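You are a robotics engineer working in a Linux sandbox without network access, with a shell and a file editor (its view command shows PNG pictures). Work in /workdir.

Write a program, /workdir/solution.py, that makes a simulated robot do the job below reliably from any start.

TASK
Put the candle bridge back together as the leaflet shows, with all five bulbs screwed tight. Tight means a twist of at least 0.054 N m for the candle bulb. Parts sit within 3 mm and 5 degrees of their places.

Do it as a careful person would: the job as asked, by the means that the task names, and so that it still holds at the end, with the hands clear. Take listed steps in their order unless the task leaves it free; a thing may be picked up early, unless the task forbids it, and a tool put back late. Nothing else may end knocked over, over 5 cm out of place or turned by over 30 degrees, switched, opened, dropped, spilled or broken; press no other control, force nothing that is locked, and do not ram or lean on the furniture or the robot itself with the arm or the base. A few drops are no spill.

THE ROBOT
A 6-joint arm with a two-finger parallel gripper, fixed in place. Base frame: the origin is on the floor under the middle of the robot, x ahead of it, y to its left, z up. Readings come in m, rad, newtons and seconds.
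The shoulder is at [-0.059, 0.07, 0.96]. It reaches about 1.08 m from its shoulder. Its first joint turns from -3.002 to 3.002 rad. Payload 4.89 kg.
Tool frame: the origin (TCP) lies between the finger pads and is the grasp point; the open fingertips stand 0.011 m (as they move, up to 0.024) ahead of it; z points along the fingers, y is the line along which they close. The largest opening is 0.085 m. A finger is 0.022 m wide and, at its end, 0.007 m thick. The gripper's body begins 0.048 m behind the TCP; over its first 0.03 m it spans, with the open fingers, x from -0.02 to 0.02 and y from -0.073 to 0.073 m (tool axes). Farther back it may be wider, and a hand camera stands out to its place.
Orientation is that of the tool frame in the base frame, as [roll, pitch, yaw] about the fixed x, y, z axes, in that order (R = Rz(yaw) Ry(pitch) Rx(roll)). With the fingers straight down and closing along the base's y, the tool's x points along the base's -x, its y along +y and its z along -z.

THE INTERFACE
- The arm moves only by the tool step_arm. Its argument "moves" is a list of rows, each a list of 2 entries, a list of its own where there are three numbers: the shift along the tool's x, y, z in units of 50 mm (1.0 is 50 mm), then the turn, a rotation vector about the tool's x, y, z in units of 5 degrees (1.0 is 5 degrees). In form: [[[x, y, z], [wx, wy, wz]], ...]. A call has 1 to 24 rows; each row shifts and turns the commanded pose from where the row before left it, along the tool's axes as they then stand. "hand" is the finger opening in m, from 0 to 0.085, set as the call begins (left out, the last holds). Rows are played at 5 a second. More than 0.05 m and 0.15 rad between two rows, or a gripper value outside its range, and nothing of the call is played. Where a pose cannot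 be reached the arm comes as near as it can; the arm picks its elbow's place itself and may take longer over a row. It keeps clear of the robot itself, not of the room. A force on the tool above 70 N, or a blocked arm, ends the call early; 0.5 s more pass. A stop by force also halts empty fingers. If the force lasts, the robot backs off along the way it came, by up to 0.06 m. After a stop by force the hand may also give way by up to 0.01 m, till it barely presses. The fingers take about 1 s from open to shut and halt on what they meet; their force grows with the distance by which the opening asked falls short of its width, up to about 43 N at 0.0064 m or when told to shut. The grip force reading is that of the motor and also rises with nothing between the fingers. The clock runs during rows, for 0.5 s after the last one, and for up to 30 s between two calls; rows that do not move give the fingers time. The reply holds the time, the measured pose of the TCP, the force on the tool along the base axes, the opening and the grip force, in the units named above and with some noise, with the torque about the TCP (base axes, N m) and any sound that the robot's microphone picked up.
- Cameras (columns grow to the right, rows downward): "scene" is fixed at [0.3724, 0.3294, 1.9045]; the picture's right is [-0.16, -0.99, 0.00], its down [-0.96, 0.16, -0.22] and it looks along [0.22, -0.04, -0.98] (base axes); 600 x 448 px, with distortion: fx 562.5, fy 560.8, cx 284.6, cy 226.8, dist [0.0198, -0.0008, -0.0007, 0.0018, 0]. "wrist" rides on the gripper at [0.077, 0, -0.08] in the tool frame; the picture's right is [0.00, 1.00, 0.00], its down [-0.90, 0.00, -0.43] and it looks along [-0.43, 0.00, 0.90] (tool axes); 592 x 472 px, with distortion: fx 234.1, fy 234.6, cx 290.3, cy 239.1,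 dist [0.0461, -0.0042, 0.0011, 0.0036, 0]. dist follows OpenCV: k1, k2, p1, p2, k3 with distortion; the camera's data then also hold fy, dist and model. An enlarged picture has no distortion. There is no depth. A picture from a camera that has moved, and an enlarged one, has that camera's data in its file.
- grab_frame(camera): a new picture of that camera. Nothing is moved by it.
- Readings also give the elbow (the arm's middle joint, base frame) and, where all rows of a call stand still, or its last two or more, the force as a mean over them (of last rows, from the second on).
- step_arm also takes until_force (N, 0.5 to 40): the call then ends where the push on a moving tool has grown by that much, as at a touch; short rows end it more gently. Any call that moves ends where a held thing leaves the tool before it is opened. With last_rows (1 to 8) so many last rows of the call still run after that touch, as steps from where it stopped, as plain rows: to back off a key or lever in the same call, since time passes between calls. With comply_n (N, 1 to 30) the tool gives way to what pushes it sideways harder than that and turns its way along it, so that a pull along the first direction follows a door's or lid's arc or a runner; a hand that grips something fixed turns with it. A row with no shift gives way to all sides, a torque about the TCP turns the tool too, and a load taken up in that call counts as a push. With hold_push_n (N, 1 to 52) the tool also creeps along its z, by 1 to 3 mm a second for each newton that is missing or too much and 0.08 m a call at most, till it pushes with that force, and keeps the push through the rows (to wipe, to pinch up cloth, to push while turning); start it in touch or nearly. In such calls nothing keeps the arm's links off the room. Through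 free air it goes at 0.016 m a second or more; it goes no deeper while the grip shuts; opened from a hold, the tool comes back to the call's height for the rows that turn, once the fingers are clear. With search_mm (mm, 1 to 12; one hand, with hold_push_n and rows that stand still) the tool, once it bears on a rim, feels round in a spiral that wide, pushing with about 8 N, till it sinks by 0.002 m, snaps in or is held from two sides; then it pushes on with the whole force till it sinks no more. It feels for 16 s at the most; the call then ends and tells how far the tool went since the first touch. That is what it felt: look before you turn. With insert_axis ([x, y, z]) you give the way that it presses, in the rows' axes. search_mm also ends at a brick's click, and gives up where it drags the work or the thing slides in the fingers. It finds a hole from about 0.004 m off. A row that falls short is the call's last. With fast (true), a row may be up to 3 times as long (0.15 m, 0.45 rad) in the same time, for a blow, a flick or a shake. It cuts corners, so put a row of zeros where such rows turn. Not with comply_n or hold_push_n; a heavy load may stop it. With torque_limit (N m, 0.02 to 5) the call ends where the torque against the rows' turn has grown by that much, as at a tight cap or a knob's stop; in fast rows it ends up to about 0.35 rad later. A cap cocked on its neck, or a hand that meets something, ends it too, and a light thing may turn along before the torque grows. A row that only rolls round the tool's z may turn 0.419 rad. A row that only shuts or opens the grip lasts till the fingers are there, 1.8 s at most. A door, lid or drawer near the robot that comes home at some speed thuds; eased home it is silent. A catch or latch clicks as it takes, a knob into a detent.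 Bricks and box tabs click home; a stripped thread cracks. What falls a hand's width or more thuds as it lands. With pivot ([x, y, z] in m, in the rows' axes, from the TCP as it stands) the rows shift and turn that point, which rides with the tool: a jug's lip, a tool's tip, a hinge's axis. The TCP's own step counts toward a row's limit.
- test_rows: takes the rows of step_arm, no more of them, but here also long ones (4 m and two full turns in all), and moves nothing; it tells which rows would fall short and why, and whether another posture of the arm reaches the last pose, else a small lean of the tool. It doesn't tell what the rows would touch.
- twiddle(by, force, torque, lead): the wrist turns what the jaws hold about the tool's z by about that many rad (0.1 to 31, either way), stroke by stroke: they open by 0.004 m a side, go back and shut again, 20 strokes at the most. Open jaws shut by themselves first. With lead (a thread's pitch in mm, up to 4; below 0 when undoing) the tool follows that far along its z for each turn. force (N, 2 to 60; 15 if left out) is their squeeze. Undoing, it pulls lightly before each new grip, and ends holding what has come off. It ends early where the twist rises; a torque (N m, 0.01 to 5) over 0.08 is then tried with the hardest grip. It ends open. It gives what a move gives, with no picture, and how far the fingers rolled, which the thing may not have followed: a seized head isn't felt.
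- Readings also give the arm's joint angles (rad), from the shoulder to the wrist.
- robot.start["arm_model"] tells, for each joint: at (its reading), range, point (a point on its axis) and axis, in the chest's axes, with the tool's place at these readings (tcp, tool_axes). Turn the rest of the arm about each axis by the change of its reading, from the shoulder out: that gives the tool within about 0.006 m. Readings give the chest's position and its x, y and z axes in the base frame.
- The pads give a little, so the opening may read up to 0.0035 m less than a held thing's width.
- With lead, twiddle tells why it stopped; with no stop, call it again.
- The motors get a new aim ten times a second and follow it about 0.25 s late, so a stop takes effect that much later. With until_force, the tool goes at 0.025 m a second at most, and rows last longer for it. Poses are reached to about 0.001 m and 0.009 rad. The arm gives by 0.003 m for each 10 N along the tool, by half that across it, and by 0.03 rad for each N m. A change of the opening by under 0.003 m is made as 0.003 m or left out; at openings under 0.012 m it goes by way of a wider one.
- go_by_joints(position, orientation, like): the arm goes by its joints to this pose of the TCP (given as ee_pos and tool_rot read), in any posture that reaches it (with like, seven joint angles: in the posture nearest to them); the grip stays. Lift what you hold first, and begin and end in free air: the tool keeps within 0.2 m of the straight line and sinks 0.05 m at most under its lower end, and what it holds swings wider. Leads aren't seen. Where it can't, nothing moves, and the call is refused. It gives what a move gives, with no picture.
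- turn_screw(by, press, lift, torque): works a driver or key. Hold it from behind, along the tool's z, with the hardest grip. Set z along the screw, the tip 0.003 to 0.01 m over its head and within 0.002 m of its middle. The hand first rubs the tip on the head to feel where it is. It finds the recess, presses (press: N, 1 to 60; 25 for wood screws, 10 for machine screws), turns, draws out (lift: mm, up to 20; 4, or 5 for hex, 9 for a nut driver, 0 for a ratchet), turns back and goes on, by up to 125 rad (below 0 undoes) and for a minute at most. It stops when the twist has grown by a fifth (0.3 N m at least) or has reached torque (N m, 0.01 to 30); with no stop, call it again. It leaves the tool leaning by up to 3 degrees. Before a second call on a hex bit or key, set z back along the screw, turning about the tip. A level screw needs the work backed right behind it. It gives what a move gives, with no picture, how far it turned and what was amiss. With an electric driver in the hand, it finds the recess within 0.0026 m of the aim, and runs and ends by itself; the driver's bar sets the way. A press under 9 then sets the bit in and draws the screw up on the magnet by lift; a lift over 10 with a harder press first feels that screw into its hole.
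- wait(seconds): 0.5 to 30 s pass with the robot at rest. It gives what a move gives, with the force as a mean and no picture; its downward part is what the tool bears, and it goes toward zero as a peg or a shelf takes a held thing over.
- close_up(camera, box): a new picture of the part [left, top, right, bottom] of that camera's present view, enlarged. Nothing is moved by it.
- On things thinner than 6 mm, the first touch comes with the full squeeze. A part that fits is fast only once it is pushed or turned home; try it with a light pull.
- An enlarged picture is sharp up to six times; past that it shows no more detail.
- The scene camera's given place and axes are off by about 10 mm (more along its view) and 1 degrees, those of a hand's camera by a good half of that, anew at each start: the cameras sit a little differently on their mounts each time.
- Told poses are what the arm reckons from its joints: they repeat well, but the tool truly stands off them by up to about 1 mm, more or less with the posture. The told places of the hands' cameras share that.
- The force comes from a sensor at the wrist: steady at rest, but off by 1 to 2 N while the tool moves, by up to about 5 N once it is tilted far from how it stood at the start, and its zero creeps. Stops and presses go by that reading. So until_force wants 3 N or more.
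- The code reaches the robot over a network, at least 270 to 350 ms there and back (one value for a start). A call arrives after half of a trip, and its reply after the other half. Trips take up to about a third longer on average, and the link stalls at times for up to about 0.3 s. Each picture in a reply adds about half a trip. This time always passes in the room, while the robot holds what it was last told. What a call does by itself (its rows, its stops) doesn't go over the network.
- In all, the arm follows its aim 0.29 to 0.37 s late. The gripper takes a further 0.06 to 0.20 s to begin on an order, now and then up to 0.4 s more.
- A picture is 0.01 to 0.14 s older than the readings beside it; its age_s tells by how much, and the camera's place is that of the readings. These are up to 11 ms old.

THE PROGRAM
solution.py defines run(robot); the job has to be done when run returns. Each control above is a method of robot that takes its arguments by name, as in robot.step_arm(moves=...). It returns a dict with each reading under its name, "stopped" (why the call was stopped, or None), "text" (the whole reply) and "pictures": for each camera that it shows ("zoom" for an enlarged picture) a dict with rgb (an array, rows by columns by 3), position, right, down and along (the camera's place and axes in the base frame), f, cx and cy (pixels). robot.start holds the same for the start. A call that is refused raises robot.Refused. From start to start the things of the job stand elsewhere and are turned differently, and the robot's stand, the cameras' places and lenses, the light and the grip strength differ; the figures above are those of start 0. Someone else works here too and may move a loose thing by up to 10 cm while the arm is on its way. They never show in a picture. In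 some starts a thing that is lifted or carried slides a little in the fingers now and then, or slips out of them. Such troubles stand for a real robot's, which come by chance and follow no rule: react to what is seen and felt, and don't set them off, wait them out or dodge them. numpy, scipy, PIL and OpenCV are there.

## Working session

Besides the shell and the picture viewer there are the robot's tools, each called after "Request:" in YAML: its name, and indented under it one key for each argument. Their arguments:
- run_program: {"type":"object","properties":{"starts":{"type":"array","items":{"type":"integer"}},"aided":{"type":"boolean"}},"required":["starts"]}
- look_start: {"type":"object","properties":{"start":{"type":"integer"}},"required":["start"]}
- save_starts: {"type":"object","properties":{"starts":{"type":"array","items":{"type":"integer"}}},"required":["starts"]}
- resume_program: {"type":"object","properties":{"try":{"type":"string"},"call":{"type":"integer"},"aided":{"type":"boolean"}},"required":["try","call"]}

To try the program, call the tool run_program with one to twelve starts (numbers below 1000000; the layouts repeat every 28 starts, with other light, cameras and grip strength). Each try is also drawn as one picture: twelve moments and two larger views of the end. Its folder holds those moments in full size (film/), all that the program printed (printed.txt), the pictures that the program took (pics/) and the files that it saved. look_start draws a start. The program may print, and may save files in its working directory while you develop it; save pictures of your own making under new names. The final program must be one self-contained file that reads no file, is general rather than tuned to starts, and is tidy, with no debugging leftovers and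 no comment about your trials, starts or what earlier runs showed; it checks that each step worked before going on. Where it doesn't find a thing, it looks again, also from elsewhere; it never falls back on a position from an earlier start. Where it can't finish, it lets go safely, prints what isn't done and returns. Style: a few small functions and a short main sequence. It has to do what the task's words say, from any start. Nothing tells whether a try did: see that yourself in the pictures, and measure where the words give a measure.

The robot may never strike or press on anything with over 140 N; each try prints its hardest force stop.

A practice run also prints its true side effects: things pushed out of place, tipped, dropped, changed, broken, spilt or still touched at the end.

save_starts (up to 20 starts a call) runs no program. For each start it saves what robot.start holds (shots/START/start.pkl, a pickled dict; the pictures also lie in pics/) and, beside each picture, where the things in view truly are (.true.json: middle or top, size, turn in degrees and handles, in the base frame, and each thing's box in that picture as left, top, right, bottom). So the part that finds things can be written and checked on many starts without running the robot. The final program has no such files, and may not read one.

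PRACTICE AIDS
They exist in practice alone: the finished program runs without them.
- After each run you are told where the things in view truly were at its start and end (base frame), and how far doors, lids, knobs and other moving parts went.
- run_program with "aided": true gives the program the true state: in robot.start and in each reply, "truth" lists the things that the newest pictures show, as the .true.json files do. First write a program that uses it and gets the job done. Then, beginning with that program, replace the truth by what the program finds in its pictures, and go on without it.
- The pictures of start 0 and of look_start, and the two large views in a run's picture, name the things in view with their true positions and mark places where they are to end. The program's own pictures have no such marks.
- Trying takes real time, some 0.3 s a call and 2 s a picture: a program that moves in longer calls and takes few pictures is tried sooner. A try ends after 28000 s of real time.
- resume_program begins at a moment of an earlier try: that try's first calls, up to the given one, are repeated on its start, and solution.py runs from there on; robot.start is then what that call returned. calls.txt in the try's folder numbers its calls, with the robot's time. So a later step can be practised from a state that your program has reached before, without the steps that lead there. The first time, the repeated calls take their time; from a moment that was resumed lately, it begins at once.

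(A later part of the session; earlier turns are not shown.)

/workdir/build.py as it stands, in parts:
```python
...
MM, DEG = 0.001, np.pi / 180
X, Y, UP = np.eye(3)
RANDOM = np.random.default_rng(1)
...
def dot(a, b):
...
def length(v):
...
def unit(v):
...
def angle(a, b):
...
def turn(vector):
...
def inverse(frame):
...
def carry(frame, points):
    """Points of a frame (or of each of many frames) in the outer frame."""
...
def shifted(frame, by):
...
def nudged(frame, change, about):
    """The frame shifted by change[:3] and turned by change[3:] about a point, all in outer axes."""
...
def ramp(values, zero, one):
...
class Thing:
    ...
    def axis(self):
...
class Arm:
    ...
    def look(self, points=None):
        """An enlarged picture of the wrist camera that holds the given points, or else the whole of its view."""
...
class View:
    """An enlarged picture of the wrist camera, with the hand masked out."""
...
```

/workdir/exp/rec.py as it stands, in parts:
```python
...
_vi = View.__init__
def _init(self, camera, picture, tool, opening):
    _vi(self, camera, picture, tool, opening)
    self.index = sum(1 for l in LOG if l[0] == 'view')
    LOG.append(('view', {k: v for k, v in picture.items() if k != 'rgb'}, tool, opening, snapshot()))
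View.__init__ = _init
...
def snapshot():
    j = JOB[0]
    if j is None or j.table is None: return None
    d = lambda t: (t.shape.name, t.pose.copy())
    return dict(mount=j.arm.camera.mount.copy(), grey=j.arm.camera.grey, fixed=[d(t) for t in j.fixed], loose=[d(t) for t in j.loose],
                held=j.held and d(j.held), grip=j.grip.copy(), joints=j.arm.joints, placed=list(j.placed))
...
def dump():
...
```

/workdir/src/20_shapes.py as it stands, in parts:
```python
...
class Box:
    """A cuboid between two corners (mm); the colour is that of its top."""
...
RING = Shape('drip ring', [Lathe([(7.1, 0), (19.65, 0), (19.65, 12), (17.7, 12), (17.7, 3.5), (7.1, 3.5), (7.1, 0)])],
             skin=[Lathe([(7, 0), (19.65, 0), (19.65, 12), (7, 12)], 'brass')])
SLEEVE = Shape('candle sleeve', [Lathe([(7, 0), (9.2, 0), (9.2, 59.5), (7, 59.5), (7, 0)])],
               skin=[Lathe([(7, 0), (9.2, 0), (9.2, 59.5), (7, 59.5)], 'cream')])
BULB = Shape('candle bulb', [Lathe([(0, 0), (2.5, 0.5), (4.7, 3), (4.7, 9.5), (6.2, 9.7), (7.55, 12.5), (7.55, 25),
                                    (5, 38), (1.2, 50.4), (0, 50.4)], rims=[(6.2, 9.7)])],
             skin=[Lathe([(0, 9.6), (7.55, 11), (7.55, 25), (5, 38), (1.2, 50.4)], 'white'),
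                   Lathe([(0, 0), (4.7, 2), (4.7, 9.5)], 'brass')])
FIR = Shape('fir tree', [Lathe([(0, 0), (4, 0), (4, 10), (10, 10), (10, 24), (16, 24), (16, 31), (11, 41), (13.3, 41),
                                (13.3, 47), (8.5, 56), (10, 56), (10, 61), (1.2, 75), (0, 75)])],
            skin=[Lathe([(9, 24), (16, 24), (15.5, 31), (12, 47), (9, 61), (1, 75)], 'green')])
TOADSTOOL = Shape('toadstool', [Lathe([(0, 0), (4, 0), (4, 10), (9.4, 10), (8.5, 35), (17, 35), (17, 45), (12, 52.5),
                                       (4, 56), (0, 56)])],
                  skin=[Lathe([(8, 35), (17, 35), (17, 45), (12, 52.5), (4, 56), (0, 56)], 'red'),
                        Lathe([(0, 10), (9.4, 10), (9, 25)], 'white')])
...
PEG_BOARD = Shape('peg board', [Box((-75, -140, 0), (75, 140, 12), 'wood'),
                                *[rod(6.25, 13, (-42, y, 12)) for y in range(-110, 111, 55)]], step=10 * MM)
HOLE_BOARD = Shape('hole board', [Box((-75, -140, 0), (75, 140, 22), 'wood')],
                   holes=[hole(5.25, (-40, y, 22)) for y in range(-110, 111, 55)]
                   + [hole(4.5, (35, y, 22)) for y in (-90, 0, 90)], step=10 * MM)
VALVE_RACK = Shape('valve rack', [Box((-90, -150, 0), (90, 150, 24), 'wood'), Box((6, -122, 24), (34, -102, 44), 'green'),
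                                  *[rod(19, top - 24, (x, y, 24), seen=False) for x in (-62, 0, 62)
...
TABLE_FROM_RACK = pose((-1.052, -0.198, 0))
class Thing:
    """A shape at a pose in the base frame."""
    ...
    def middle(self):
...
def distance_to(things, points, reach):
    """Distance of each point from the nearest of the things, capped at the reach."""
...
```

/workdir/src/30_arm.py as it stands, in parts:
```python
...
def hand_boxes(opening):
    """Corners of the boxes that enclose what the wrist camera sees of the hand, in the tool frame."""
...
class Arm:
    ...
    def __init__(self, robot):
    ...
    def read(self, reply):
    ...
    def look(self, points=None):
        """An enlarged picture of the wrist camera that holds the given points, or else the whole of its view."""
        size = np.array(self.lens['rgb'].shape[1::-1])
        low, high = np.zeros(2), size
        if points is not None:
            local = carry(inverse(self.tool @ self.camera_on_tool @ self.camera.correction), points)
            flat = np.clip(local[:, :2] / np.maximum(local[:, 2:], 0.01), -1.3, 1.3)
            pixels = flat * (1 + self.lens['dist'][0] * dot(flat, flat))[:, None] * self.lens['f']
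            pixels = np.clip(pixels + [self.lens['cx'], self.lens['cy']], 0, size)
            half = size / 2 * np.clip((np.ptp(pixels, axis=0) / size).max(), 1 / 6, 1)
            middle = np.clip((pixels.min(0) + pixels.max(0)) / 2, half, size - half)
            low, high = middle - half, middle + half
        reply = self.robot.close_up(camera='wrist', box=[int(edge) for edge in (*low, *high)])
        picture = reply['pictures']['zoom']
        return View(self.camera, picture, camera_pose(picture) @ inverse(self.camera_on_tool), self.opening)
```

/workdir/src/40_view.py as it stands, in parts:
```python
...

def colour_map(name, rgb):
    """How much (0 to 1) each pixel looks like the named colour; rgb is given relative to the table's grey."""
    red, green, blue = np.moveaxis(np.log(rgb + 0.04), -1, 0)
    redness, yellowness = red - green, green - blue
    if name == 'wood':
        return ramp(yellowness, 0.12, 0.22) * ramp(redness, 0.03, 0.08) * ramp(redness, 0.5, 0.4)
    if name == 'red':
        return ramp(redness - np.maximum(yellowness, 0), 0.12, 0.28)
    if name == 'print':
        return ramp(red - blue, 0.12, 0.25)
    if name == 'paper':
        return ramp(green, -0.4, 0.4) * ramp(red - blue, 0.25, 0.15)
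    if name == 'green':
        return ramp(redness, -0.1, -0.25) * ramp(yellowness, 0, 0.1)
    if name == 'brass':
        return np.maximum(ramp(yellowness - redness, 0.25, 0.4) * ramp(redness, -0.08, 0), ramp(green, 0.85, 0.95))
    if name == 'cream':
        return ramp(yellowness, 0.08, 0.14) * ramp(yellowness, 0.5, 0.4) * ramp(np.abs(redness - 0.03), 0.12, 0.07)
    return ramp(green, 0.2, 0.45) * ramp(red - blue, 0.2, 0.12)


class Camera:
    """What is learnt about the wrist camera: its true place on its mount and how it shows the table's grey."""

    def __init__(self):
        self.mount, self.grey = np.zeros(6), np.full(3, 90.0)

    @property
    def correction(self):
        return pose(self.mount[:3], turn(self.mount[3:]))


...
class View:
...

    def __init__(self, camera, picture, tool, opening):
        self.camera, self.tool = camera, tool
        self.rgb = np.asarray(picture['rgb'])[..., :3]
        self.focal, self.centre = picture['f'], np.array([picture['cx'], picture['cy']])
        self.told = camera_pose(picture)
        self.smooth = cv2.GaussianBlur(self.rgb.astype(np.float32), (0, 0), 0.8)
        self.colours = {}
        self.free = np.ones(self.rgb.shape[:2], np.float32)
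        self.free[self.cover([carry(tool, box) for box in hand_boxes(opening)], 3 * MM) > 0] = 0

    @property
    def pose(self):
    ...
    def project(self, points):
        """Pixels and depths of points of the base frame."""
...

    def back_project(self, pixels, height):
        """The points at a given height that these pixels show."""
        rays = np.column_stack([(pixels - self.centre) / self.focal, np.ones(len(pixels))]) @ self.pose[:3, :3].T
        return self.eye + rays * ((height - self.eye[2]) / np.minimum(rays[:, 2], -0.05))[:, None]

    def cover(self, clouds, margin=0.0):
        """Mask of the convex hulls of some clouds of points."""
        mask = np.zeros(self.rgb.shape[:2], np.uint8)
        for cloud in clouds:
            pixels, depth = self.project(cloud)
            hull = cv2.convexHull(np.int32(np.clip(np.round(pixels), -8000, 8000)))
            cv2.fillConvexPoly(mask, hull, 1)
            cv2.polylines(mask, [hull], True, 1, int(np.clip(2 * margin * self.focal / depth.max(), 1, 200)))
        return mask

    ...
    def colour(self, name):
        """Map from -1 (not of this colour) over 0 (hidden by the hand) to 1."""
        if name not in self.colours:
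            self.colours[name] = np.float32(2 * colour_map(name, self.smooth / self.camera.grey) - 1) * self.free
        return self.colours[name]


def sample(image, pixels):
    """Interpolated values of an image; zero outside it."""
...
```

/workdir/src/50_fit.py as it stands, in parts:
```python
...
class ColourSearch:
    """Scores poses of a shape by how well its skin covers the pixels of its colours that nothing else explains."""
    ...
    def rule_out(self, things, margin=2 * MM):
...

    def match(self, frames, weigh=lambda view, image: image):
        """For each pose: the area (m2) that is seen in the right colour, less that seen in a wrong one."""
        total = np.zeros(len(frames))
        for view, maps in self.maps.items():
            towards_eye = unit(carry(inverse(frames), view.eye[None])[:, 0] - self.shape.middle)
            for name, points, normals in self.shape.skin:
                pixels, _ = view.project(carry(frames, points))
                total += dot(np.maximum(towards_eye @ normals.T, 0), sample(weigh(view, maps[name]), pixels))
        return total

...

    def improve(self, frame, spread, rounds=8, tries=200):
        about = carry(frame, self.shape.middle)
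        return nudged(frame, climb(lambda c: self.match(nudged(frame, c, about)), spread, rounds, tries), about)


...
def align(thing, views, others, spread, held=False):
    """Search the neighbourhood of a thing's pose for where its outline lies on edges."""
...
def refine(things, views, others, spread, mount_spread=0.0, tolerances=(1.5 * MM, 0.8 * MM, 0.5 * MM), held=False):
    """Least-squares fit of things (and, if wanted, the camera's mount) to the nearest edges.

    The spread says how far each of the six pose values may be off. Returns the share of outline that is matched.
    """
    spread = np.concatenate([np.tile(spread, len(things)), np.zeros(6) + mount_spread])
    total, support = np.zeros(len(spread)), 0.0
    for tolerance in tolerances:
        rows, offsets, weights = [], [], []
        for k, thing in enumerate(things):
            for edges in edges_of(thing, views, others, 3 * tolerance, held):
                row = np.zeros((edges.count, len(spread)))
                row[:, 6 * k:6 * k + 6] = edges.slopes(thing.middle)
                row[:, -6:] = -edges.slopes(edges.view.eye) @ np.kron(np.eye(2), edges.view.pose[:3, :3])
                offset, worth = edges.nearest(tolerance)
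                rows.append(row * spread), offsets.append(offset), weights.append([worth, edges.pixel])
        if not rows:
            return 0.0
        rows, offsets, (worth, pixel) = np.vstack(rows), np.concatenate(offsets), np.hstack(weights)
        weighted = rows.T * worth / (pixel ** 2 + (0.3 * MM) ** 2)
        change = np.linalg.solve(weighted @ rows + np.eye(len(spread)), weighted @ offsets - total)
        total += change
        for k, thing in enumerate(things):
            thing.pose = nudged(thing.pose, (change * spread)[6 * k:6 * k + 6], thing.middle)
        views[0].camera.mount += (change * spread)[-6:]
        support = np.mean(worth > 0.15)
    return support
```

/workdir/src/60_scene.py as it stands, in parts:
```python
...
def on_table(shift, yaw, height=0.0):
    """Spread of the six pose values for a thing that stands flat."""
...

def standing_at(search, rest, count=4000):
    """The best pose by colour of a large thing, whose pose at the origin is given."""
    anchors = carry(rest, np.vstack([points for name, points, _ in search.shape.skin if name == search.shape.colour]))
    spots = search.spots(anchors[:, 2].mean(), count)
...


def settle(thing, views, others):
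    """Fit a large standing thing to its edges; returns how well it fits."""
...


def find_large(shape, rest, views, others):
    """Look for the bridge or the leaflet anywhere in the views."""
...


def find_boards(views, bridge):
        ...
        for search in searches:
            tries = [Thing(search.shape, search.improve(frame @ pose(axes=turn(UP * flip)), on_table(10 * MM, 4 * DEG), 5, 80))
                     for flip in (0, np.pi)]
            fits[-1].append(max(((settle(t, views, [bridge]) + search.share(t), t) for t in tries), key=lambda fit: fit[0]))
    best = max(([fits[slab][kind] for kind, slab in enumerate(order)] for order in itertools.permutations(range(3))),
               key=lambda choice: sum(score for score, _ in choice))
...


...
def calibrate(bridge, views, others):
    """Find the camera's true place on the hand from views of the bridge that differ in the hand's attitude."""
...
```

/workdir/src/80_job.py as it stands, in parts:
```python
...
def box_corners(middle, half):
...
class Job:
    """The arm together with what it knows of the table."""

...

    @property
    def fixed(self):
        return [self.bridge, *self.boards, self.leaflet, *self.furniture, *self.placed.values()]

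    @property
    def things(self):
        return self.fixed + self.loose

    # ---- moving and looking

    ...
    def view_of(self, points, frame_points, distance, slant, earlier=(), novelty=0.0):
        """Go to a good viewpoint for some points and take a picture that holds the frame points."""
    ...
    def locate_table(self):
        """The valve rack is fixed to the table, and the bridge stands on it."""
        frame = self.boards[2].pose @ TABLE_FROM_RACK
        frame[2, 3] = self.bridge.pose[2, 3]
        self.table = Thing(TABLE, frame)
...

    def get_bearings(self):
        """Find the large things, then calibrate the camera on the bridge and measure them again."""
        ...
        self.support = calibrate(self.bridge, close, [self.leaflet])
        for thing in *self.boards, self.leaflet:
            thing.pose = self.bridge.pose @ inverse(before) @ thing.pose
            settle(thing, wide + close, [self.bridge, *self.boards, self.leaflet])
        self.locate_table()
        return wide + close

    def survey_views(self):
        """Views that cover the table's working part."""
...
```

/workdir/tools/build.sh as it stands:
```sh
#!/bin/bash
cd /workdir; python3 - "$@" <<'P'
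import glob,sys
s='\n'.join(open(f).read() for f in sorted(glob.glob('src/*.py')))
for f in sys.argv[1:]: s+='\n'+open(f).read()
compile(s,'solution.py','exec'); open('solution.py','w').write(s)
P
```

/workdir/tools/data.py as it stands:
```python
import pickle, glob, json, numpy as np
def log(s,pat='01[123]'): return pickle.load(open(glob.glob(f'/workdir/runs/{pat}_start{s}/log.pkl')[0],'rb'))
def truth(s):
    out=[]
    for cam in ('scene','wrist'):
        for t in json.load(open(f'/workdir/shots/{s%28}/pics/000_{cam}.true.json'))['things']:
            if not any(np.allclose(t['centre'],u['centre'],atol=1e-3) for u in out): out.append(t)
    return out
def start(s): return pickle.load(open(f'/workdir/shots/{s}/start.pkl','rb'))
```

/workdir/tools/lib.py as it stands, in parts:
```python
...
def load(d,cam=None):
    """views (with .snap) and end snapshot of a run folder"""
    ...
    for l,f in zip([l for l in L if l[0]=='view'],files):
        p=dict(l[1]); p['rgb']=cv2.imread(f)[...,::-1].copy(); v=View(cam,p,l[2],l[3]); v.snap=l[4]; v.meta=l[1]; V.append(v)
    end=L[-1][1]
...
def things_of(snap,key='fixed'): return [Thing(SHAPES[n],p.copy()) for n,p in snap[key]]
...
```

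View /tmp/a.png

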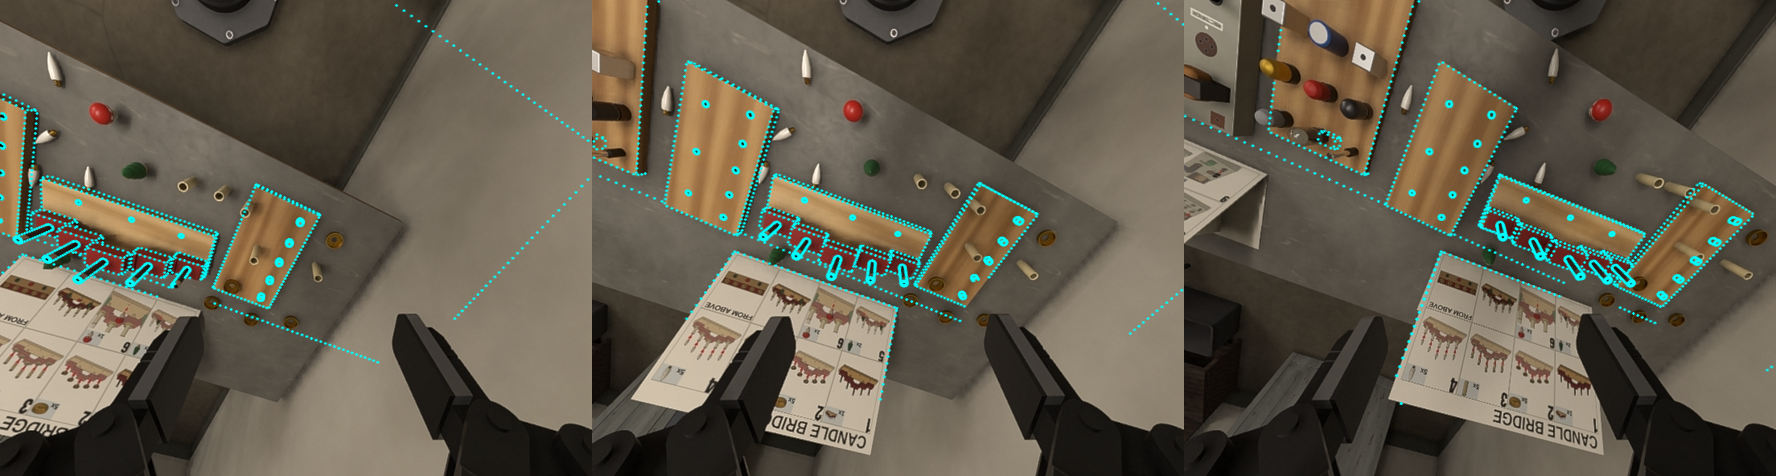

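```bash
cd /workdir; python3 - <<'E'
s=open('src/40_view.py').read()
a=s.index("def colour_map"); b=s.index("class Camera")
s=s[:a]+'''def colour_map(name, rgb, bulb_size):
    """How much (0 to 1) each pixel looks like the named colour; rgb is given relative to the table's grey."""
    red, green, blue = np.moveaxis(np.log(np.float32(rgb) + 0.04), -1, 0)
    redness, yellowness = red - green, green - blue
    if name == 'wood':
        return ramp(yellowness, 0.12, 0.22) * ramp(redness, 0.03, 0.08) * ramp(redness, 0.5, 0.4)
    if name == 'red':
        return ramp(redness - np.maximum(yellowness, 0), 0.12, 0.28)
    if name == 'print':
        return ramp(red - blue, 0.12, 0.25)
    if name == 'paper':
        return ramp(green, -0.4, 0.4) * ramp(red - blue, 0.25, 0.15)
    if name == 'green':
        return ramp(redness, -0.1, -0.25) * ramp(yellowness, 0, 0.1)
    if name == 'brass':
        return np.maximum(ramp(yellowness - redness, 0.25, 0.4) * ramp(redness, -0.08, 0), ramp(green, 0.7, 0.85))
    if name == 'cream':
        return (ramp(yellowness, 0.08, 0.14) * ramp(yellowness, 0.5, 0.4) * ramp(green, -0.6, -0.3)
                * ramp(redness, -0.05, 0) * ramp(redness, 0.18, 0.12))
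    ground = cv2.morphologyEx(blue, cv2.MORPH_OPEN, np.ones((bulb_size, bulb_size), np.uint8))
    return ramp(blue - ground, 0.08, 0.25) * ramp(yellowness, 0.2, 0.13) * ramp(np.abs(redness), 0.2, 0.12) * ramp(green, -0.5, -0.1)


'''+s[b:]
s=s.replace('''    def __init__(self, camera, picture, tool, opening):
        self.camera, self.tool = camera, tool''','''    def __init__(self, camera, picture, tool, opening, distance=0.4):
        self.camera, self.tool, self.distance = camera, tool, distance''')
s=s.replace('''        self.free[self.cover([carry(tool, box) for box in hand_boxes(opening)], 3 * MM) > 0] = 0
''','''        self.free[self.cover([carry(tool, box) for box in hand_boxes(opening)], 3 * MM) > 0] = 0
        self.hide_behind([])
''')
a=s.index("    def back_project"); b=s.index("    def cover")
s=s[:a]+'''    def rays(self, pixels):
        """Directions of the lines of sight through some pixels, scaled to unit depth."""
        return np.column_stack([(pixels - self.centre) / self.focal, np.ones(len(pixels))]) @ self.pose[:3, :3].T

    def holds(self, points, border=0):
        pixels, _ = self.project(points)
        return np.all((pixels > border) & (pixels < np.array(self.free.shape[::-1]) - border), -1)

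    def hide_behind(self, things):
        """Note for each pixel how deep the camera can see before it meets the hand or one of the things."""
        self.depth = 9 * self.free
        for thing in things:
            eye = carry(inverse(thing.pose), self.eye)
            for piece in thing.shape.pieces:
                rows, columns = np.nonzero(self.cover([carry(thing.pose, piece.hull)]))
                rays = self.rays(np.column_stack([columns, rows])) @ thing.pose[:3, :3] + 1e-9
                entry = np.minimum((piece.low - eye) / rays, (piece.high - eye) / rays).max(1)
                self.depth[rows, columns] = np.minimum(self.depth[rows, columns], entry)

'''+s[b:]
s=s.replace('''            self.colours[name] = np.float32(2 * colour_map(name, self.smooth / self.camera.grey) - 1) * self.free''','''            bulb_size = int(24 * MM * self.focal / self.distance) | 1
            self.colours[name] = np.float32(2 * colour_map(name, self.smooth / self.camera.grey, bulb_size) - 1) * self.free''')
open('src/40_view.py','w').write(s)

s=open('src/30_arm.py').read()
s=s.replace("low, high = np.zeros(2), size\n","low, high, distance = np.zeros(2), size, 0.5\n")
s=s.replace("            low, high = middle - half, middle + half\n","            low, high, distance = middle - half, middle + half, max(local[:, 2].mean(), 0.1)\n")
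s=s.replace("inverse(self.camera_on_tool), self.opening)","inverse(self.camera_on_tool), self.opening, distance)")
open('src/30_arm.py','w').write(s)

s=open('src/50_fit.py').read()
a=s.index("    def match("); b=s.index("    def improve(")
s=s[:a]+'''    def tally(self, frames):
        """For each pose: the area (m2) that is seen in the right colour less that in a wrong one, and all that is seen."""
        matched, seen = np.zeros((2, len(frames)))
        middles = carry(frames, self.shape.middle[None])[:, 0]
        for view, maps in self.maps.items():
            near = np.flatnonzero(view.holds(middles, -length(self.shape.high - self.shape.middle) * view.focal / view.distance))
            towards_eye = unit(carry(inverse(frames[near]), view.eye[None])[:, 0] - self.shape.middle)
            for name, points, normals in self.shape.skin if len(near) else ():
                pixels, depth = view.project(carry(frames[near], points))
                areas = np.maximum(towards_eye @ normals.T, 0) * (sample(view.depth, pixels) > depth - 2 * MM)
                matched[near] += dot(areas, sample(maps[name], pixels))
                seen[near] += areas.sum(-1)
        return matched, seen

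    def match(self, frames):
        return self.tally(frames)[0]

    def share(self, thing):
        """The match of one thing as a share of its area in view, from -1 to 1."""
        matched, seen = self.tally(thing.pose[None])
        return matched[0] / max(seen[0], 1e-9)

    def seeds(self, frames):
        """The poses, each shifted sideways so that its skin lies behind some pixel of the shape's main colour."""
        rays = [view.rays(3.0 * np.argwhere(maps[self.shape.colour][::3, ::3] > 0.3)[:, ::-1]) for view, maps in self.maps.items()]
        eyes = np.repeat([view.eye for view in self.maps], [len(some) for some in rays], 0)
        if not len(eyes):
            return frames[:0]
        chosen = RANDOM.integers(len(eyes), size=len(frames))
        eyes, rays = eyes[chosen], np.vstack(rays)[chosen]
        skin = np.vstack([points for name, points, _ in self.shape.skin if name == self.shape.colour])
        anchors = carry(frames, skin[RANDOM.integers(len(skin), size=(len(frames), 1))])[:, 0]
        spots = eyes + rays * ((anchors - eyes)[:, 2] / np.minimum(rays[:, 2], -0.05))[:, None]
        return shifted(frames, (spots - anchors) * [1, 1, 0])

    def best(self, seeds, spread, starts=4):
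        """The best pose that is reached from the most promising seeds."""
        found = np.array([self.improve(seed, spread, tries=100) for seed in seeds[np.argsort(-self.match(seeds))[:starts]]])
        return found[self.match(found).argmax()]

'''+s[b:]
open('src/50_fit.py','w').write(s)

s=open('src/60_scene.py').read()
a=s.index("def standing_at"); b=s.index("def settle")
s=s[:a]+'''def random_yaws(count):
    return pose(axes=turn(UP * RANDOM.uniform(0, 2 * np.pi, (count, 1))))


def standing_at(search, rest, count=4000):
    """The best pose by colour of a large thing, whose pose at the origin is given."""
    seeds = search.seeds(random_yaws(count) @ rest)
    return search.best(seeds, on_table(15 * MM, 8 * DEG)) if len(seeds) else None


'''+s[b:]
s=s.replace('''def find_large(''','''def settle_either_way(shape, frame, views, others):
    """Fit a board as it stands and turned round; returns the better fit and the board."""
    tries = [Thing(shape, frame @ pose(axes=turn(UP * flip))) for flip in (0, np.pi)]
    return max(((settle(thing, views, others), thing) for thing in tries), key=lambda fit: fit[0])


def find_large(''')
s=s.replace('''            tries = [Thing(search.shape, search.improve(frame @ pose(axes=turn(UP * flip)), on_table(10 * MM, 4 * DEG), 5, 80))
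                     for flip in (0, np.pi)]
            fits[-1].append(max(((settle(t, views, [bridge]) + search.share(t), t) for t in tries), key=lambda fit: fit[0]))
''','''            nearby = search.improve(frame, on_table(10 * MM, 4 * DEG), 5, 80)
            support, board = settle_either_way(search.shape, nearby, views, [bridge])
            fits[-1].append((support + search.share(board), board))
''')
open('src/60_scene.py','w').write(s)

s=open('src/80_job.py').read()
s=s.replace('''        """The valve rack is fixed to the table, and the bridge stands on it."""
        frame = self.boards[2].pose @ TABLE_FROM_RACK
''','''        """The valve rack is fixed to the table, with its left side towards the bridge."""
        rack = self.boards[2]
        if carry(inverse(rack.pose), self.bridge.middle)[0] > 0:
            rack.pose = rack.pose @ pose(axes=turn(np.pi * UP))
        frame = rack.pose @ TABLE_FROM_RACK
''')
s=s.replace('''        for thing in *self.boards, self.leaflet:
            thing.pose = self.bridge.pose @ inverse(before) @ thing.pose
            settle(thing, wide + close, [self.bridge, *self.boards, self.leaflet])
''','''        for thing in *self.boards, self.leaflet:
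            thing.pose = self.bridge.pose @ inverse(before) @ thing.pose
        settle(self.leaflet, wide + close, [self.bridge])
        self.boards = [settle_either_way(b.shape, b.pose, wide + close, [self.bridge, self.leaflet])[1] for b in self.boards]
''')
open('src/80_job.py','w').write(s)

s=open('src/20_shapes.py').read()
s=s.replace("Box((6, -122, 24), (34, -102, 44), 'green')","Box((6, -122, 24), (34, -102, 44))")
open('src/20_shapes.py','w').write(s)
E
cat > src/65_parts.py <<'E'

# ---------------------------------------------------------------- finding the loose parts

PART_KINDS = RING, FIR, TOADSTOOL, SLEEVE, BULB


def free_pose(shift, lean):
    return np.array([shift, shift, shift, lean, lean, lean])


def resting_poses(shape, table_height, count):
    """Random attitudes (upright, lying or leaning) of a part that rests on the table or on a board."""
    lean = RANDOM.choice([0, 1, 2], count, p=(0.45, 0.3, 0.25)) * np.pi / 2
    lean = np.where(lean > 2, RANDOM.uniform(0, 110 * DEG, count), lean)
    frames = random_yaws(count) @ pose(axes=turn(X * lean[:, None]))
    floors = table_height + RANDOM.choice([0, 12 * MM, 20 * MM], count, p=(0.6, 0.3, 0.1))
    return shifted(frames, (floors - carry(frames, shape.hull)[..., 2].min(1))[:, None] * UP)


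def end_over_end(thing):
    return Thing(thing.shape, nudged(thing.pose, np.concatenate([[0, 0, 0], np.pi * thing.pose[:3, 0]]), thing.middle))


def fit_part(part, views, others):
    """Fit a part that is roughly in place to the edges in the views; returns how well it fits."""
    views = [view for view in views if view.holds(part.middle)]
    align(part, views, others, free_pose(1.5 * MM, 4 * DEG))
    return refine([part], views, others, free_pose(3 * MM, 8 * DEG), tolerances=np.array([1.5, 1, 0.6, 0.4]) * MM)


def find_kind(shape, views, table, known, region):
    """All parts of one kind whose middles lie in a region (a test for points)."""
    search, found, misses = ColourSearch(shape, views), [], 0
    search.rule_out([thing for thing in known if thing.shape not in (PEG_BOARD, HOLE_BOARD)])
    one_side = sum(length(normals).sum() for _, _, normals in shape.skin) / 4
    while misses < 3:
        seeds = search.seeds(resting_poses(shape, table.pose[2, 3], 1500))
        seeds = seeds[region(carry(seeds, shape.middle[None])[:, 0])]
        if not len(seeds):
            break
        part = Thing(shape, search.best(seeds, free_pose(5 * MM, 12 * DEG), 3))
        if search.match(part.pose[None])[0] < 0.25 * one_side:
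            break
        tries = [part] + ([end_over_end(part)] if shape in (RING, BULB) else [])
        for other in tries[1:]:
            other.pose = search.improve(other.pose, free_pose(3 * MM, 5 * DEG), tries=100)
        support, part = max(((fit_part(t, views, known + found) + 0.2 * search.share(t), t) for t in tries), key=lambda fit: fit[0])
        gap = distance_to([table, *known, *found], carry(part.pose, shape.hull), 20 * MM).min()
        share = search.share(part)
        DEBUG.append((part, support, share, gap, search.match(part.pose[None])[0] / one_side))
        if support > 0.5 and share > 0 and -8 * MM < gap < 6 * MM:
            found.append(part)
        else:
            misses += 1
        search.rule_out([part])
    return found


def find_parts(views, table, known, region, kinds=PART_KINDS):
    """The loose parts that the views show in a region."""
    for view in views:
        view.hide_behind(known)
    found = []
    for shape in kinds:
        found += find_kind(shape, views, table, known + found, region)
    return found
DEBUG = []
E
cat >> tools/lib.py <<'E'
def recal(d):
    V,end=load(d); s=V[3].snap; V[0].camera.mount=s['mount'].copy(); T=things_of(s); bridge=T[0]; before=bridge.pose
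    calibrate(bridge,V[3:9],[T[4]])
    for t in T[1:5]: t.pose=bridge.pose@inverse(before)@t.pose
    settle(T[4],V[:9],T[:1]); T[1:4]=[settle_either_way(b.shape,b.pose,V[:9],[T[0],T[4]])[1] for b in T[1:4]]
    if carry(inverse(T[3].pose),bridge.middle)[0]>0: T[3].pose=T[3].pose@pose(axes=turn(np.pi*UP))
    f=T[3].pose@TABLE_FROM_RACK; f[2,3]=bridge.pose[2,3]; T[5].pose=T[6].pose=f
    return V,T
def report(st,dbg,found):
    tr=truth(st)
    for p,sup,sh,gap,m in dbg:
        c=[t for t in tr if t['name']==p.shape.name]; e=min(c,key=lambda t:length(t['centre']-p.middle)) if c else None
        d=(p.middle-e['centre'])*1e3 if e else None
        print('%s %-13s sup %.2f share %5.2f gap %5.1f m %4.1f tilt %3.0f'%('+' if p in found else '-',p.shape.name,sup,sh,gap*1e3,m,angle(p.axis,UP)/DEG), ('err %s tilt %d'%(np.round(d,1),e['tilt'])) if e and length(d)<25 else np.round(p.middle,3))
E
cat > /tmp/t1.py <<'E'
exec(open('/workdir/tools/lib.py').read())
for d in ('015_start0','014_start20','014_start23','015_start10'):
    V,T=recal(d); st=int(d.split('start')[1]); t0=time.time(); DEBUG.clear()
    def region(p): l=carry(inverse(T[5].pose),p); return np.all((l>[0,-.01,-.005])&(l<[1.05,.62,.12]),-1)
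    F=find_parts(V[3:],T[5],T[:5],region); print(st,len(F),'%.1f s'%(time.time()-t0)); report(st,DEBUG,F)
E
python3 /tmp/t1.py
```

```text
0 12 3.0 s
+ drip ring     sup 0.79 share  0.77 gap  -3.8 m  1.8 tilt   6 err [-0.5  3.8 -0.2] tilt 0
+ drip ring     sup 0.84 share  0.82 gap  -0.1 m  1.2 tilt   5 err [-3.1 -0.5  2.2] tilt 0
+ drip ring     sup 0.97 share  0.91 gap  -6.4 m  0.9 tilt   4 err [-1.5 11.8 -3.5] tilt 0
+ drip ring     sup 0.95 share  0.92 gap  -8.0 m  0.8 tilt   4 err [-1.3 16.4 -5.1] tilt 0
- drip ring     sup 0.98 share  0.90 gap -11.2 m  0.8 tilt   2 err [-14.7  17.9  -8.8] tilt 0
+ fir tree      sup 0.65 share  0.85 gap   0.5 m  3.9 tilt   1 err [-0.4  0.5  2.7] tilt 0
+ fir tree      sup 0.58 share  0.68 gap  -0.0 m  3.7 tilt   1 err [-0.8  1.4  2.2] tilt 0
+ toadstool     sup 0.79 share  0.72 gap  -0.1 m  2.0 tilt   3 err [-1.1 -0.6  1.7] tilt 0
- candle sleeve sup 0.77 share  0.83 gap -10.5 m  1.5 tilt  22 err [-12.4   7.2  -7.9] tilt 0
+ candle sleeve sup 1.09 share  0.78 gap   0.1 m  1.3 tilt   0 err [-1.5  0.1  1.5] tilt 0
+ candle sleeve sup 0.77 share  0.42 gap  -5.0 m  0.7 tilt  22 err [-6.8  6.  -3.5] tilt 0
+ candle sleeve sup 0.95 share  0.67 gap  -5.6 m  0.9 tilt  20 err [-13.2   9.2  -7.4] tilt 0
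+ candle bulb   sup 0.99 share  0.70 gap  -0.3 m  3.9 tilt  90 err [-0.6  0.9  1.9] tilt 90
+ candle bulb   sup 1.00 share  0.78 gap   0.1 m  2.6 tilt  89 [0.691 0.035 0.749]
- candle bulb   sup 0.30 share  0.71 gap  -6.9 m  1.3 tilt  69 [0.81  0.531 0.747]
- candle bulb   sup 0.23 share  0.57 gap -14.9 m  0.6 tilt  48 [0.82  0.643 0.74 ]
- candle bulb   sup 0.14 share  0.23 gap  -9.3 m  0.5 tilt 120 [0.821 0.525 0.746]
20 15 5.8 s
+ drip ring     sup 0.89 share  0.68 gap  -0.4 m  6.6 tilt   0 err [0.5 0.2 0. ] tilt 0
+ drip ring     sup 0.79 share  0.76 gap  -1.8 m  6.3 tilt   0 err [ 1.8 -0.6 -2.1] tilt 2
- drip ring     sup 0.83 share  0.63 gap -14.3 m  4.3 tilt 157 err [ 1.7  2.1 -6.8] tilt 0
- drip ring     sup 0.76 share  0.60 gap  -9.5 m  2.5 tilt  15 err [-0.1  0.4 -4.3] tilt 0
- drip ring     sup 0.91 share  0.92 gap -14.8 m  2.3 tilt 153 err [ 3.2  0.6 -6.3] tilt 0
+ fir tree      sup 0.63 share  0.83 gap  -0.2 m  1.5 tilt   2 err [ 1.2 -0.1  0.8] tilt 0
+ fir tree      sup 0.72 share  0.47 gap   0.6 m  1.3 tilt  99 err [-0.1 -1.4  0.3] tilt 99
+ toadstool     sup 0.66 share  0.72 gap  -0.4 m  3.8 tilt   2 err [ 1.1 -0.4  0.1] tilt 0
+ candle sleeve sup 1.03 share  0.88 gap  -0.8 m  3.8 tilt   0 err [ 0.4 -0.6 -0.7] tilt 0
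+ candle sleeve sup 0.93 share  0.82 gap   0.4 m  3.1 tilt   1 err [ 0.4 -0.4  0.7] tilt 0
+ candle sleeve sup 0.85 share  0.35 gap   0.1 m  1.9 tilt   0 err [ 1.  -0.2 -0.5] tilt 0
+ candle sleeve sup 1.12 share  0.87 gap   0.3 m  1.3 tilt   0 err [0.3 0.5 0.4] tilt 0
+ candle sleeve sup 1.13 share  0.92 gap   0.4 m  1.3 tilt   0 err [0.3 0.4 0.5] tilt 0
+ candle bulb   sup 1.01 share  0.75 gap   0.5 m  7.1 tilt  90 [0.125 0.733 0.748]
+ candle bulb   sup 1.01 share  0.77 gap   1.0 m  5.7 tilt  89 err [0.1 0.5 0.9] tilt 90
+ candle bulb   sup 1.08 share  0.82 gap   0.3 m  6.3 tilt  91 [0.205 0.775 0.748]
+ candle bulb   sup 1.02 share  0.75 gap  -0.2 m  3.0 tilt  87 [0.037 0.628 0.748]
+ candle bulb   sup 1.04 share  0.75 gap   1.1 m  2.4 tilt  88 err [ 1.  -0.3  1.3] tilt 90
- candle bulb   sup 0.37 share  0.65 gap  11.2 m  0.7 tilt 105 [0.049 0.382 0.76 ]
- candle bulb   sup 0.45 share  0.54 gap   0.0 m  0.6 tilt 127 [0.052 0.416 0.757]
- candle bulb   sup 0.56 share  0.64 gap   7.3 m  0.6 tilt  93 [0.429 0.267 0.755]
23 17 5.1 s
+ drip ring     sup 0.81 share  0.87 gap  -5.5 m  5.2 tilt  10 err [-0.1 -1.  -1.3] tilt 0
+ drip ring     sup 0.74 share  0.68 gap  -1.7 m  3.3 tilt  15 err [ 0.6 -1.   2.5] tilt 15
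+ drip ring     sup 0.90 share  0.81 gap  -2.9 m  3.0 tilt   6 err [-0.6 -0.8  0.2] tilt 0
+ drip ring     sup 0.93 share  0.90 gap  -6.5 m  2.2 tilt  16 err [-0.4  0.6 -0.4] tilt 0
- drip ring     sup 0.76 share  0.56 gap -14.1 m  1.4 tilt 145 err [ 0.2  2.  -3. ] tilt 0
+ fir tree      sup 0.58 share  0.76 gap   0.7 m  2.2 tilt   1 err [-0.5 -2.   2.3] tilt 0
+ fir tree      sup 0.66 share  0.62 gap   1.1 m  1.2 tilt   2 err [ 0.2 -2.   2.7] tilt 0
+ toadstool     sup 0.65 share  0.77 gap  -1.5 m  5.2 tilt   2 err [ 0.4 -1.5 -0.4] tilt 0
+ candle sleeve sup 0.89 share  0.86 gap  -0.5 m  3.1 tilt   0 err [-0.8 -0.6  0.3] tilt 0
+ candle sleeve sup 0.88 share  0.58 gap  -1.6 m  1.9 tilt   1 err [-0.6 -0.7 -0.7] tilt 0
+ candle sleeve sup 1.02 share  0.81 gap  -0.3 m  1.4 tilt   1 err [-1.1  0.1  0.6] tilt 0
+ candle sleeve sup 1.13 share  0.93 gap  -1.5 m  1.3 tilt  84 err [ 0.2 -1.6  2.7] tilt 90
+ candle sleeve sup 1.06 share  0.88 gap   0.2 m  0.7 tilt   0 err [-0.7 -0.5  1. ] tilt 0
+ candle bulb   sup 0.99 share  0.70 gap   0.6 m  7.2 tilt  90 err [ 0.5 -1.3  1.1] tilt 90
+ candle bulb   sup 1.06 share  0.77 gap  -0.8 m  6.0 tilt  89 [0.681 0.231 0.748]
+ candle bulb   sup 1.04 share  0.77 gap  -2.2 m  2.5 tilt  88 err [-0.9 -0.9 -1.2] tilt 90
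+ candle bulb   sup 1.09 share  0.85 gap  -2.0 m  1.8 tilt  83 [ 0.687 -0.105  0.748]
+ candle bulb   sup 1.06 share  0.73 gap   0.5 m  1.6 tilt  86 [ 0.483 -0.1    0.75 ]
- candle bulb   sup 0.35 share  0.35 gap   7.4 m  0.4 tilt 126 [ 0.35  -0.024  0.778]
- candle bulb   sup 0.52 share -0.06 gap  -0.8 m -0.1 tilt  27 [0.405 0.044 0.763]
- candle bulb   sup 0.21 share  0.09 gap  -2.3 m  0.2 tilt  71 [0.365 0.003 0.75 ]
10 13 4.7 s
+ drip ring     sup 0.89 share  0.61 gap  -0.6 m  3.9 tilt   0 err [1.  1.8 0.7] tilt 0
+ drip ring     sup 0.84 share  0.83 gap  -6.7 m  3.2 tilt  15 err [-0.1  1.3 -0.7] tilt 0
- drip ring     sup 0.90 share  0.83 gap -12.6 m  2.3 tilt 151 err [ 1.3  3.1 -2.8] tilt 0
- drip ring     sup 1.04 share  0.68 gap -14.8 m  1.3 tilt 150 err [  4.8   4.9 -13.6] tilt 0
- drip ring     sup 1.18 share  0.94 gap -14.9 m  1.2 tilt 151 [0.489 0.705 0.72 ]
+ fir tree      sup 0.69 share  0.82 gap   1.5 m  4.0 tilt   2 [ 0.824 -0.005  0.78 ]
- fir tree      sup 0.63 share  0.36 gap -10.1 m  1.4 tilt   1 err [0.2 1.2 1.2] tilt 0
+ toadstool     sup 0.67 share  0.84 gap   5.8 m  1.7 tilt  40 err [-5.9  5.8  3. ] tilt 0
+ candle sleeve sup 0.97 share  0.83 gap  -0.5 m  4.3 tilt   0 err [0.8 1.  0.5] tilt 0
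+ candle sleeve sup 1.01 share  0.85 gap  -0.2 m  2.9 tilt   1 err [0.8 0.6 0.8] tilt 0
+ candle sleeve sup 1.01 share  0.81 gap  -0.5 m  1.6 tilt   1 err [1.  0.9 0.6] tilt 0
+ candle sleeve sup 1.09 share  0.69 gap   0.6 m  0.5 tilt   0 err [0.8 1.5 0.9] tilt 0
+ candle sleeve sup 1.15 share  0.91 gap   4.4 m  0.3 tilt   0 err [0.  0.6 5.4] tilt 0
+ candle bulb   sup 1.10 share  0.86 gap   0.5 m  8.8 tilt  89 [0.576 0.322 0.749]
+ candle bulb   sup 1.10 share  0.83 gap  -0.4 m  4.2 tilt  88 err [0.8 0.7 0.8] tilt 90
+ candle bulb   sup 0.59 share  0.46 gap  -5.2 m  1.7 tilt 110 err [ 1.9 -6.9 -2.1] tilt 90
+ candle bulb   sup 1.07 share  0.78 gap   0.4 m  2.7 tilt  89 [ 0.634 -0.102  0.749]
- candle bulb   sup 0.51 share  0.04 gap -10.9 m  0.2 tilt  83 [ 0.408 -0.039  0.739]
- candle bulb   sup 0.59 share  0.81 gap -13.1 m  0.6 tilt  69 [0.927 0.101 0.74 ]
- candle bulb   sup 1.08 share  0.64 gap  -9.3 m  1.0 tilt  86 err [-2.6 -1.6 -7.9] tilt 90
```

```bash
cd /workdir; cat > src/65_parts.py <<'E'

# ---------------------------------------------------------------- finding the loose parts

RESTING_LEANS = {RING: [0], FIR: [0, 0, 99], TOADSTOOL: [0, 0, 70], SLEEVE: [0, 0, 90], BULB: [90, 90, 90, 0]}
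PEG_LENGTH = {RING: 0, SLEEVE: 0, FIR: 10 * MM, TOADSTOOL: 10 * MM, BULB: 9.6 * MM}


def free_pose(shift, lean):
    return np.array([shift, shift, shift, lean, lean, lean])


def set_down(shape, leans, floors):
    """Poses of a part that leans by these angles, in random directions, with its lowest point at these heights."""
    frames = random_yaws(len(leans)) @ pose(axes=turn(X * leans[:, None]))
    return shifted(frames, (floors - carry(frames, shape.hull)[..., 2].min(1))[:, None] * UP)


def misfit(shape, frames, things):
    """How far the part floats over the things or sinks into them (a peg may be in a hole), for each pose."""
    gaps = distance_to(things, carry(frames, shape.hull), 30 * MM)
    peg = (shape.hull[:, 2] < PEG_LENGTH[shape] - 0.05 * MM) & (frames[:, 2, 2, None] > 0.98)
    return np.maximum(gaps.min(1), -np.where(peg, 0, gaps).min(1))


def end_over_end(part):
    return Thing(part.shape, nudged(part.pose, np.concatenate([[0, 0, 0], np.pi * part.pose[:3, 0]]), part.middle))


def fit_part(part, views, others, spread):
    """Fit a part that is roughly in place to the edges in the views; returns how well it fits."""
    views = [view for view in views if view.holds(part.middle)]
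    align(part, views, others, spread / 2)
    return refine([part], views, others, spread, tolerances=np.array([1.5, 1, 0.6, 0.4]) * MM)


def likeliest(search, seeds, spread, table, others):
    """The part that the best seeds lead to, either way round, and its merit from colour, edges and footing."""
    shape, fits = search.shape, []
    seeds = seeds[np.argsort(-search.match(seeds))[:60]]
    seeds = seeds[np.argsort(np.maximum(misfit(shape, seeds, [table, *others]), 3 * MM), kind='stable')[:3]]
    first = Thing(shape, search.best(seeds, 1.7 * spread))
    for part in [first, end_over_end(first)] if shape in (RING, BULB) else [first]:
        part.pose = search.improve(part.pose, spread, 5, 100)
        support = fit_part(part, search.maps, others, spread + free_pose(0.3 * MM, 0.5 * DEG))
        unsound = ramp(misfit(shape, part.pose[None], [table, *others])[0], 2 * MM, 12 * MM)
        upside_down = part.axis[2] < -0.5
        fits.append((support + 0.3 * search.share(part) - 0.3 * unsound - 0.05 * upside_down, part))
    return max(fits, key=lambda fit: fit[0])


def find_kind(shape, views, table, known, region):
    """All parts of one kind whose middles lie in a region (a test for points)."""
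    search, found, misses, count = ColourSearch(shape, views), [], 0, 1200
    search.rule_out([thing for thing in known if thing.shape not in (PEG_BOARD, HOLE_BOARD)])
    one_side = sum(length(normals).sum() for _, _, normals in shape.skin) / 4

    def seeds(leans):
        floors = table.pose[2, 3] + RANDOM.choice([0, 0, 0, 12 * MM, 21 * MM], count)
        frames = search.seeds(set_down(shape, leans * DEG, floors))
        return frames[region(carry(frames, shape.middle[None])[:, 0])]

    while misses < 4:
        resting, leaning = seeds(RANDOM.choice(RESTING_LEANS[shape], count)), seeds(RANDOM.uniform(0, 115, count))
        if min(len(resting), len(leaning)) < 3 or search.match(resting).max() < 0.12 * one_side:
            break
        merit, part = likeliest(search, resting, on_table(3 * MM, 7 * DEG), table, known + found)
        DEBUG.append([part, merit, 0])
        if merit < 1.05:
            other_merit, other = likeliest(search, leaning, free_pose(3 * MM, 7 * DEG), table, known + found)
            DEBUG[-1][2] = other_merit
            if other_merit > merit + 0.06:
                merit, part = other_merit, other
        DEBUG[-1][0] = part
        DEBUG[-1] += [search.share(part), misfit(shape, part.pose[None], [table, *known])[0], search.match(part.pose[None])[0] / one_side]
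        if merit > 0.7 and search.share(part) > 0.1:
            found.append(part)
        else:
            misses += 1
        search.rule_out([part])
    return found


def find_parts(views, table, known, region):
    """The loose parts that the views show in a region."""
    for view in views:
        view.hide_behind(known)
    found = []
    for shape in RESTING_LEANS:
        found += find_kind(shape, views, table, known + found, region)
    return found
DEBUG = []
E
python3 - <<'E'
s=open('/workdir/src/50_fit.py').read()
s=s.replace("support = np.mean(worth > 0.15)","support = np.mean(ramp(worth, 0.05, 0.25))")
open('/workdir/src/50_fit.py','w').write(s)
s=open('/workdir/tools/lib.py').read()
s=s[:s.index('def report')]+'''def report(st,dbg,found,all=True):
    tr=truth(st)
    for p,m1,m2,sh,gap,m in dbg:
        c=[t for t in tr if t['name']==p.shape.name]; e=min(c,key=lambda t:length(t['centre']-p.middle)) if c else None
        d=(p.middle-e['centre'])*1e3 if e else None; near=e and length(d)<25; tilt=angle(p.axis,UP)/DEG
        if not all and p in found and max(m1,m2)>0.85 and (not near or (length(d)<4 and (abs(tilt-e['tilt'])<7 or abs(180-tilt-e['tilt'])<7 and p.shape is SLEEVE))): continue
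        if not all and p not in found and max(m1,m2)<0.55 and not near: continue
        print('%s %-13s %.2f %.2f sh %5.2f gap %4.1f m %4.1f tilt %3.0f'%('+' if p in found else '-',p.shape.name,m1,m2,sh,gap*1e3,m,tilt), ('err %s tilt %d'%(np.round(d,1),e['tilt'])) if near else np.round(p.middle,3))
'''
open('/workdir/tools/lib.py','w').write(s)
E
sed -i 's/report(st,DEBUG,F)/report(st,DEBUG,F,False)/' /tmp/t1.py; python3 /tmp/t1.py
```

```text
0 13 5.3 s
+ drip ring     0.83 0.82 sh  0.79 gap  0.7 m  1.2 tilt   1 err [-3.2 -0.7  1.7] tilt 0
+ drip ring     0.82 0.82 sh  0.67 gap  1.0 m  1.6 tilt   2 err [-2.   2.4  1.2] tilt 0
+ drip ring     0.96 0.88 sh  0.87 gap  1.1 m  1.0 tilt   2 err [-2.9  3.   1.4] tilt 0
+ drip ring     1.02 0.93 sh  0.81 gap  1.2 m  0.7 tilt   3 err [-4.3  3.   1.3] tilt 0
+ fir tree      0.74 0.73 sh  0.84 gap  0.4 m  3.9 tilt   1 err [-0.4  0.5  2.7] tilt 0
- fir tree      0.68 0.67 sh  0.68 gap -0.0 m  3.7 tilt   1 err [-0.9  1.3  2.1] tilt 0
- candle bulb   0.24 0.63 sh  0.73 gap  4.4 m  0.8 tilt 109 [0.463 0.071 0.746]
20 17 10.3 s
+ fir tree      0.74 0.74 sh  0.80 gap -0.0 m  1.5 tilt   1 err [ 1.4 -0.6  0.8] tilt 0
- fir tree      0.44 0.46 sh  0.33 gap  0.1 m  0.7 tilt   1 err [-3.1 -6.  23. ] tilt 99
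+ toadstool     0.73 0.74 sh  0.71 gap  0.3 m  3.7 tilt   1 err [ 1.  -0.7  0.7] tilt 0
23 16 7.3 s
+ drip ring     0.75 0.81 sh  0.69 gap  2.8 m  3.3 tilt   1 err [ 0.7 -0.6 -0.4] tilt 15
+ drip ring     0.78 0.53 sh  0.44 gap  1.0 m  1.1 tilt   1 err [-0.8 -0.3  0.3] tilt 0
- fir tree      0.64 0.65 sh  0.76 gap  0.4 m  2.2 tilt   1 err [-0.6 -2.   2. ] tilt 0
- fir tree      0.66 0.72 sh  0.59 gap -0.0 m  1.1 tilt   1 err [-0.1 -2.2  1.4] tilt 0
+ toadstool     0.73 0.73 sh  0.76 gap -0.0 m  5.1 tilt   2 err [ 0.4 -1.4 -0.2] tilt 0
+ candle sleeve 0.95 1.20 sh  0.93 gap  0.4 m  1.3 tilt  97 err [ 0.6 -1.8  4.9] tilt 90
10 17 7.0 s
+ fir tree      0.76 0.77 sh  0.81 gap  1.0 m  3.9 tilt   1 [ 0.824 -0.006  0.78 ]
- fir tree      0.67 0.66 sh  0.38 gap  0.7 m  1.5 tilt   1 err [0.3 1.4 2.8] tilt 0
+ candle bulb   0.43 0.86 sh  0.58 gap  8.2 m  0.8 tilt  65 err [-1.8  0.3 -1.3] tilt 90
- candle bulb   0.56 0.35 sh  0.80 gap  0.1 m  0.5 tilt  90 [0.925 0.1   0.748]
```

```bash
cd /workdir; cat >> src/80_job.py <<'E'
    def on_the_table(self, points):
        local = carry(inverse(self.table.pose), points)
        return np.all((local > [0, -0.015, -0.01]) & (local < [1.05, 0.7, 0.25]), -1)

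    def survey(self, views=()):
        """Find all loose parts anew."""
        self.loose = find_parts([*views, *self.survey_views()], self.table, self.solids, self.on_the_table)

    def inspect(self, part):
        """Look at a part from two sides, and find anew what lies around it."""
        middle, views = part.middle, []
        skin = carry(part.pose, part.shape.hull[::5])
        self.loose.remove(part)
        for slant in 20, 35:
            views.append(self.view_of(skin, box_corners(middle, np.array([0.07, 0.07, 0.03])), 0.25, slant * DEG, views))
            self.arm.look(skin + 0.3 * (skin - middle))
        self.loose.append(part)
E
python3 - <<'E'
s=open('/workdir/src/80_job.py').read()
s=s.replace('''    @property
    def fixed(self):
        return [self.bridge, *self.boards, self.leaflet, *self.furniture, *self.placed.values()]
''','''    @property
    def solids(self):
        return [self.bridge, *self.boards, self.leaflet, *self.placed.values()]

    @property
    def fixed(self):
        return self.solids + self.furniture
''')
open('/workdir/src/80_job.py','w').write(s)
s=open('/workdir/exp/rec.py').read()
s=s.replace("def _init(self, camera, picture, tool, opening):\n    _vi(self, camera, picture, tool, opening)","def _init(self, camera, picture, tool, opening, distance):\n    _vi(self, camera, picture, tool, opening, distance)")
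s=s.replace("tool, opening, snapshot()))","tool, opening, snapshot(), distance))")
s=s.replace("fixed=[d(t) for t in j.fixed]","fixed=[d(t) for t in [j.bridge, *j.boards, j.leaflet, *j.furniture, *j.placed.values()]]")
open('/workdir/exp/rec.py','w').write(s)
s=open('/workdir/tools/lib.py').read()
s=s.replace("v=View(cam,p,l[2],l[3]);","v=View(cam,p,l[2],l[3],*l[5:6]);")
open('/workdir/tools/lib.py','w').write(s)
E
cat > exp/e7.py <<'E'
def run(robot):
    job = Job(robot); t0=time.time()
    np.set_printoptions(suppress=True, precision=2, linewidth=150)
    try:
        V = job.get_bearings()
        job.survey(V[3:])
        print('sup %.2f'%job.support, np.round(job.bridge.pose[:3,3]*1e3,1), len(job.loose), 'cpu %.0f real %.0f'%(time.process_time(),time.time()-t0))
        for p in sorted(job.loose,key=lambda p:carry(inverse(job.table.pose),p.middle)[0]): job.inspect(p)
    except Exception: traceback.print_exc()
    dump(); print('real %.0f'%(time.time()-t0))
E
sed -i 's/merit > 0.7 and/merit > 0.62 and/' src/65_parts.py
tools/build.sh exp/rec.py exp/e7.py
```

```text
(no output)
```

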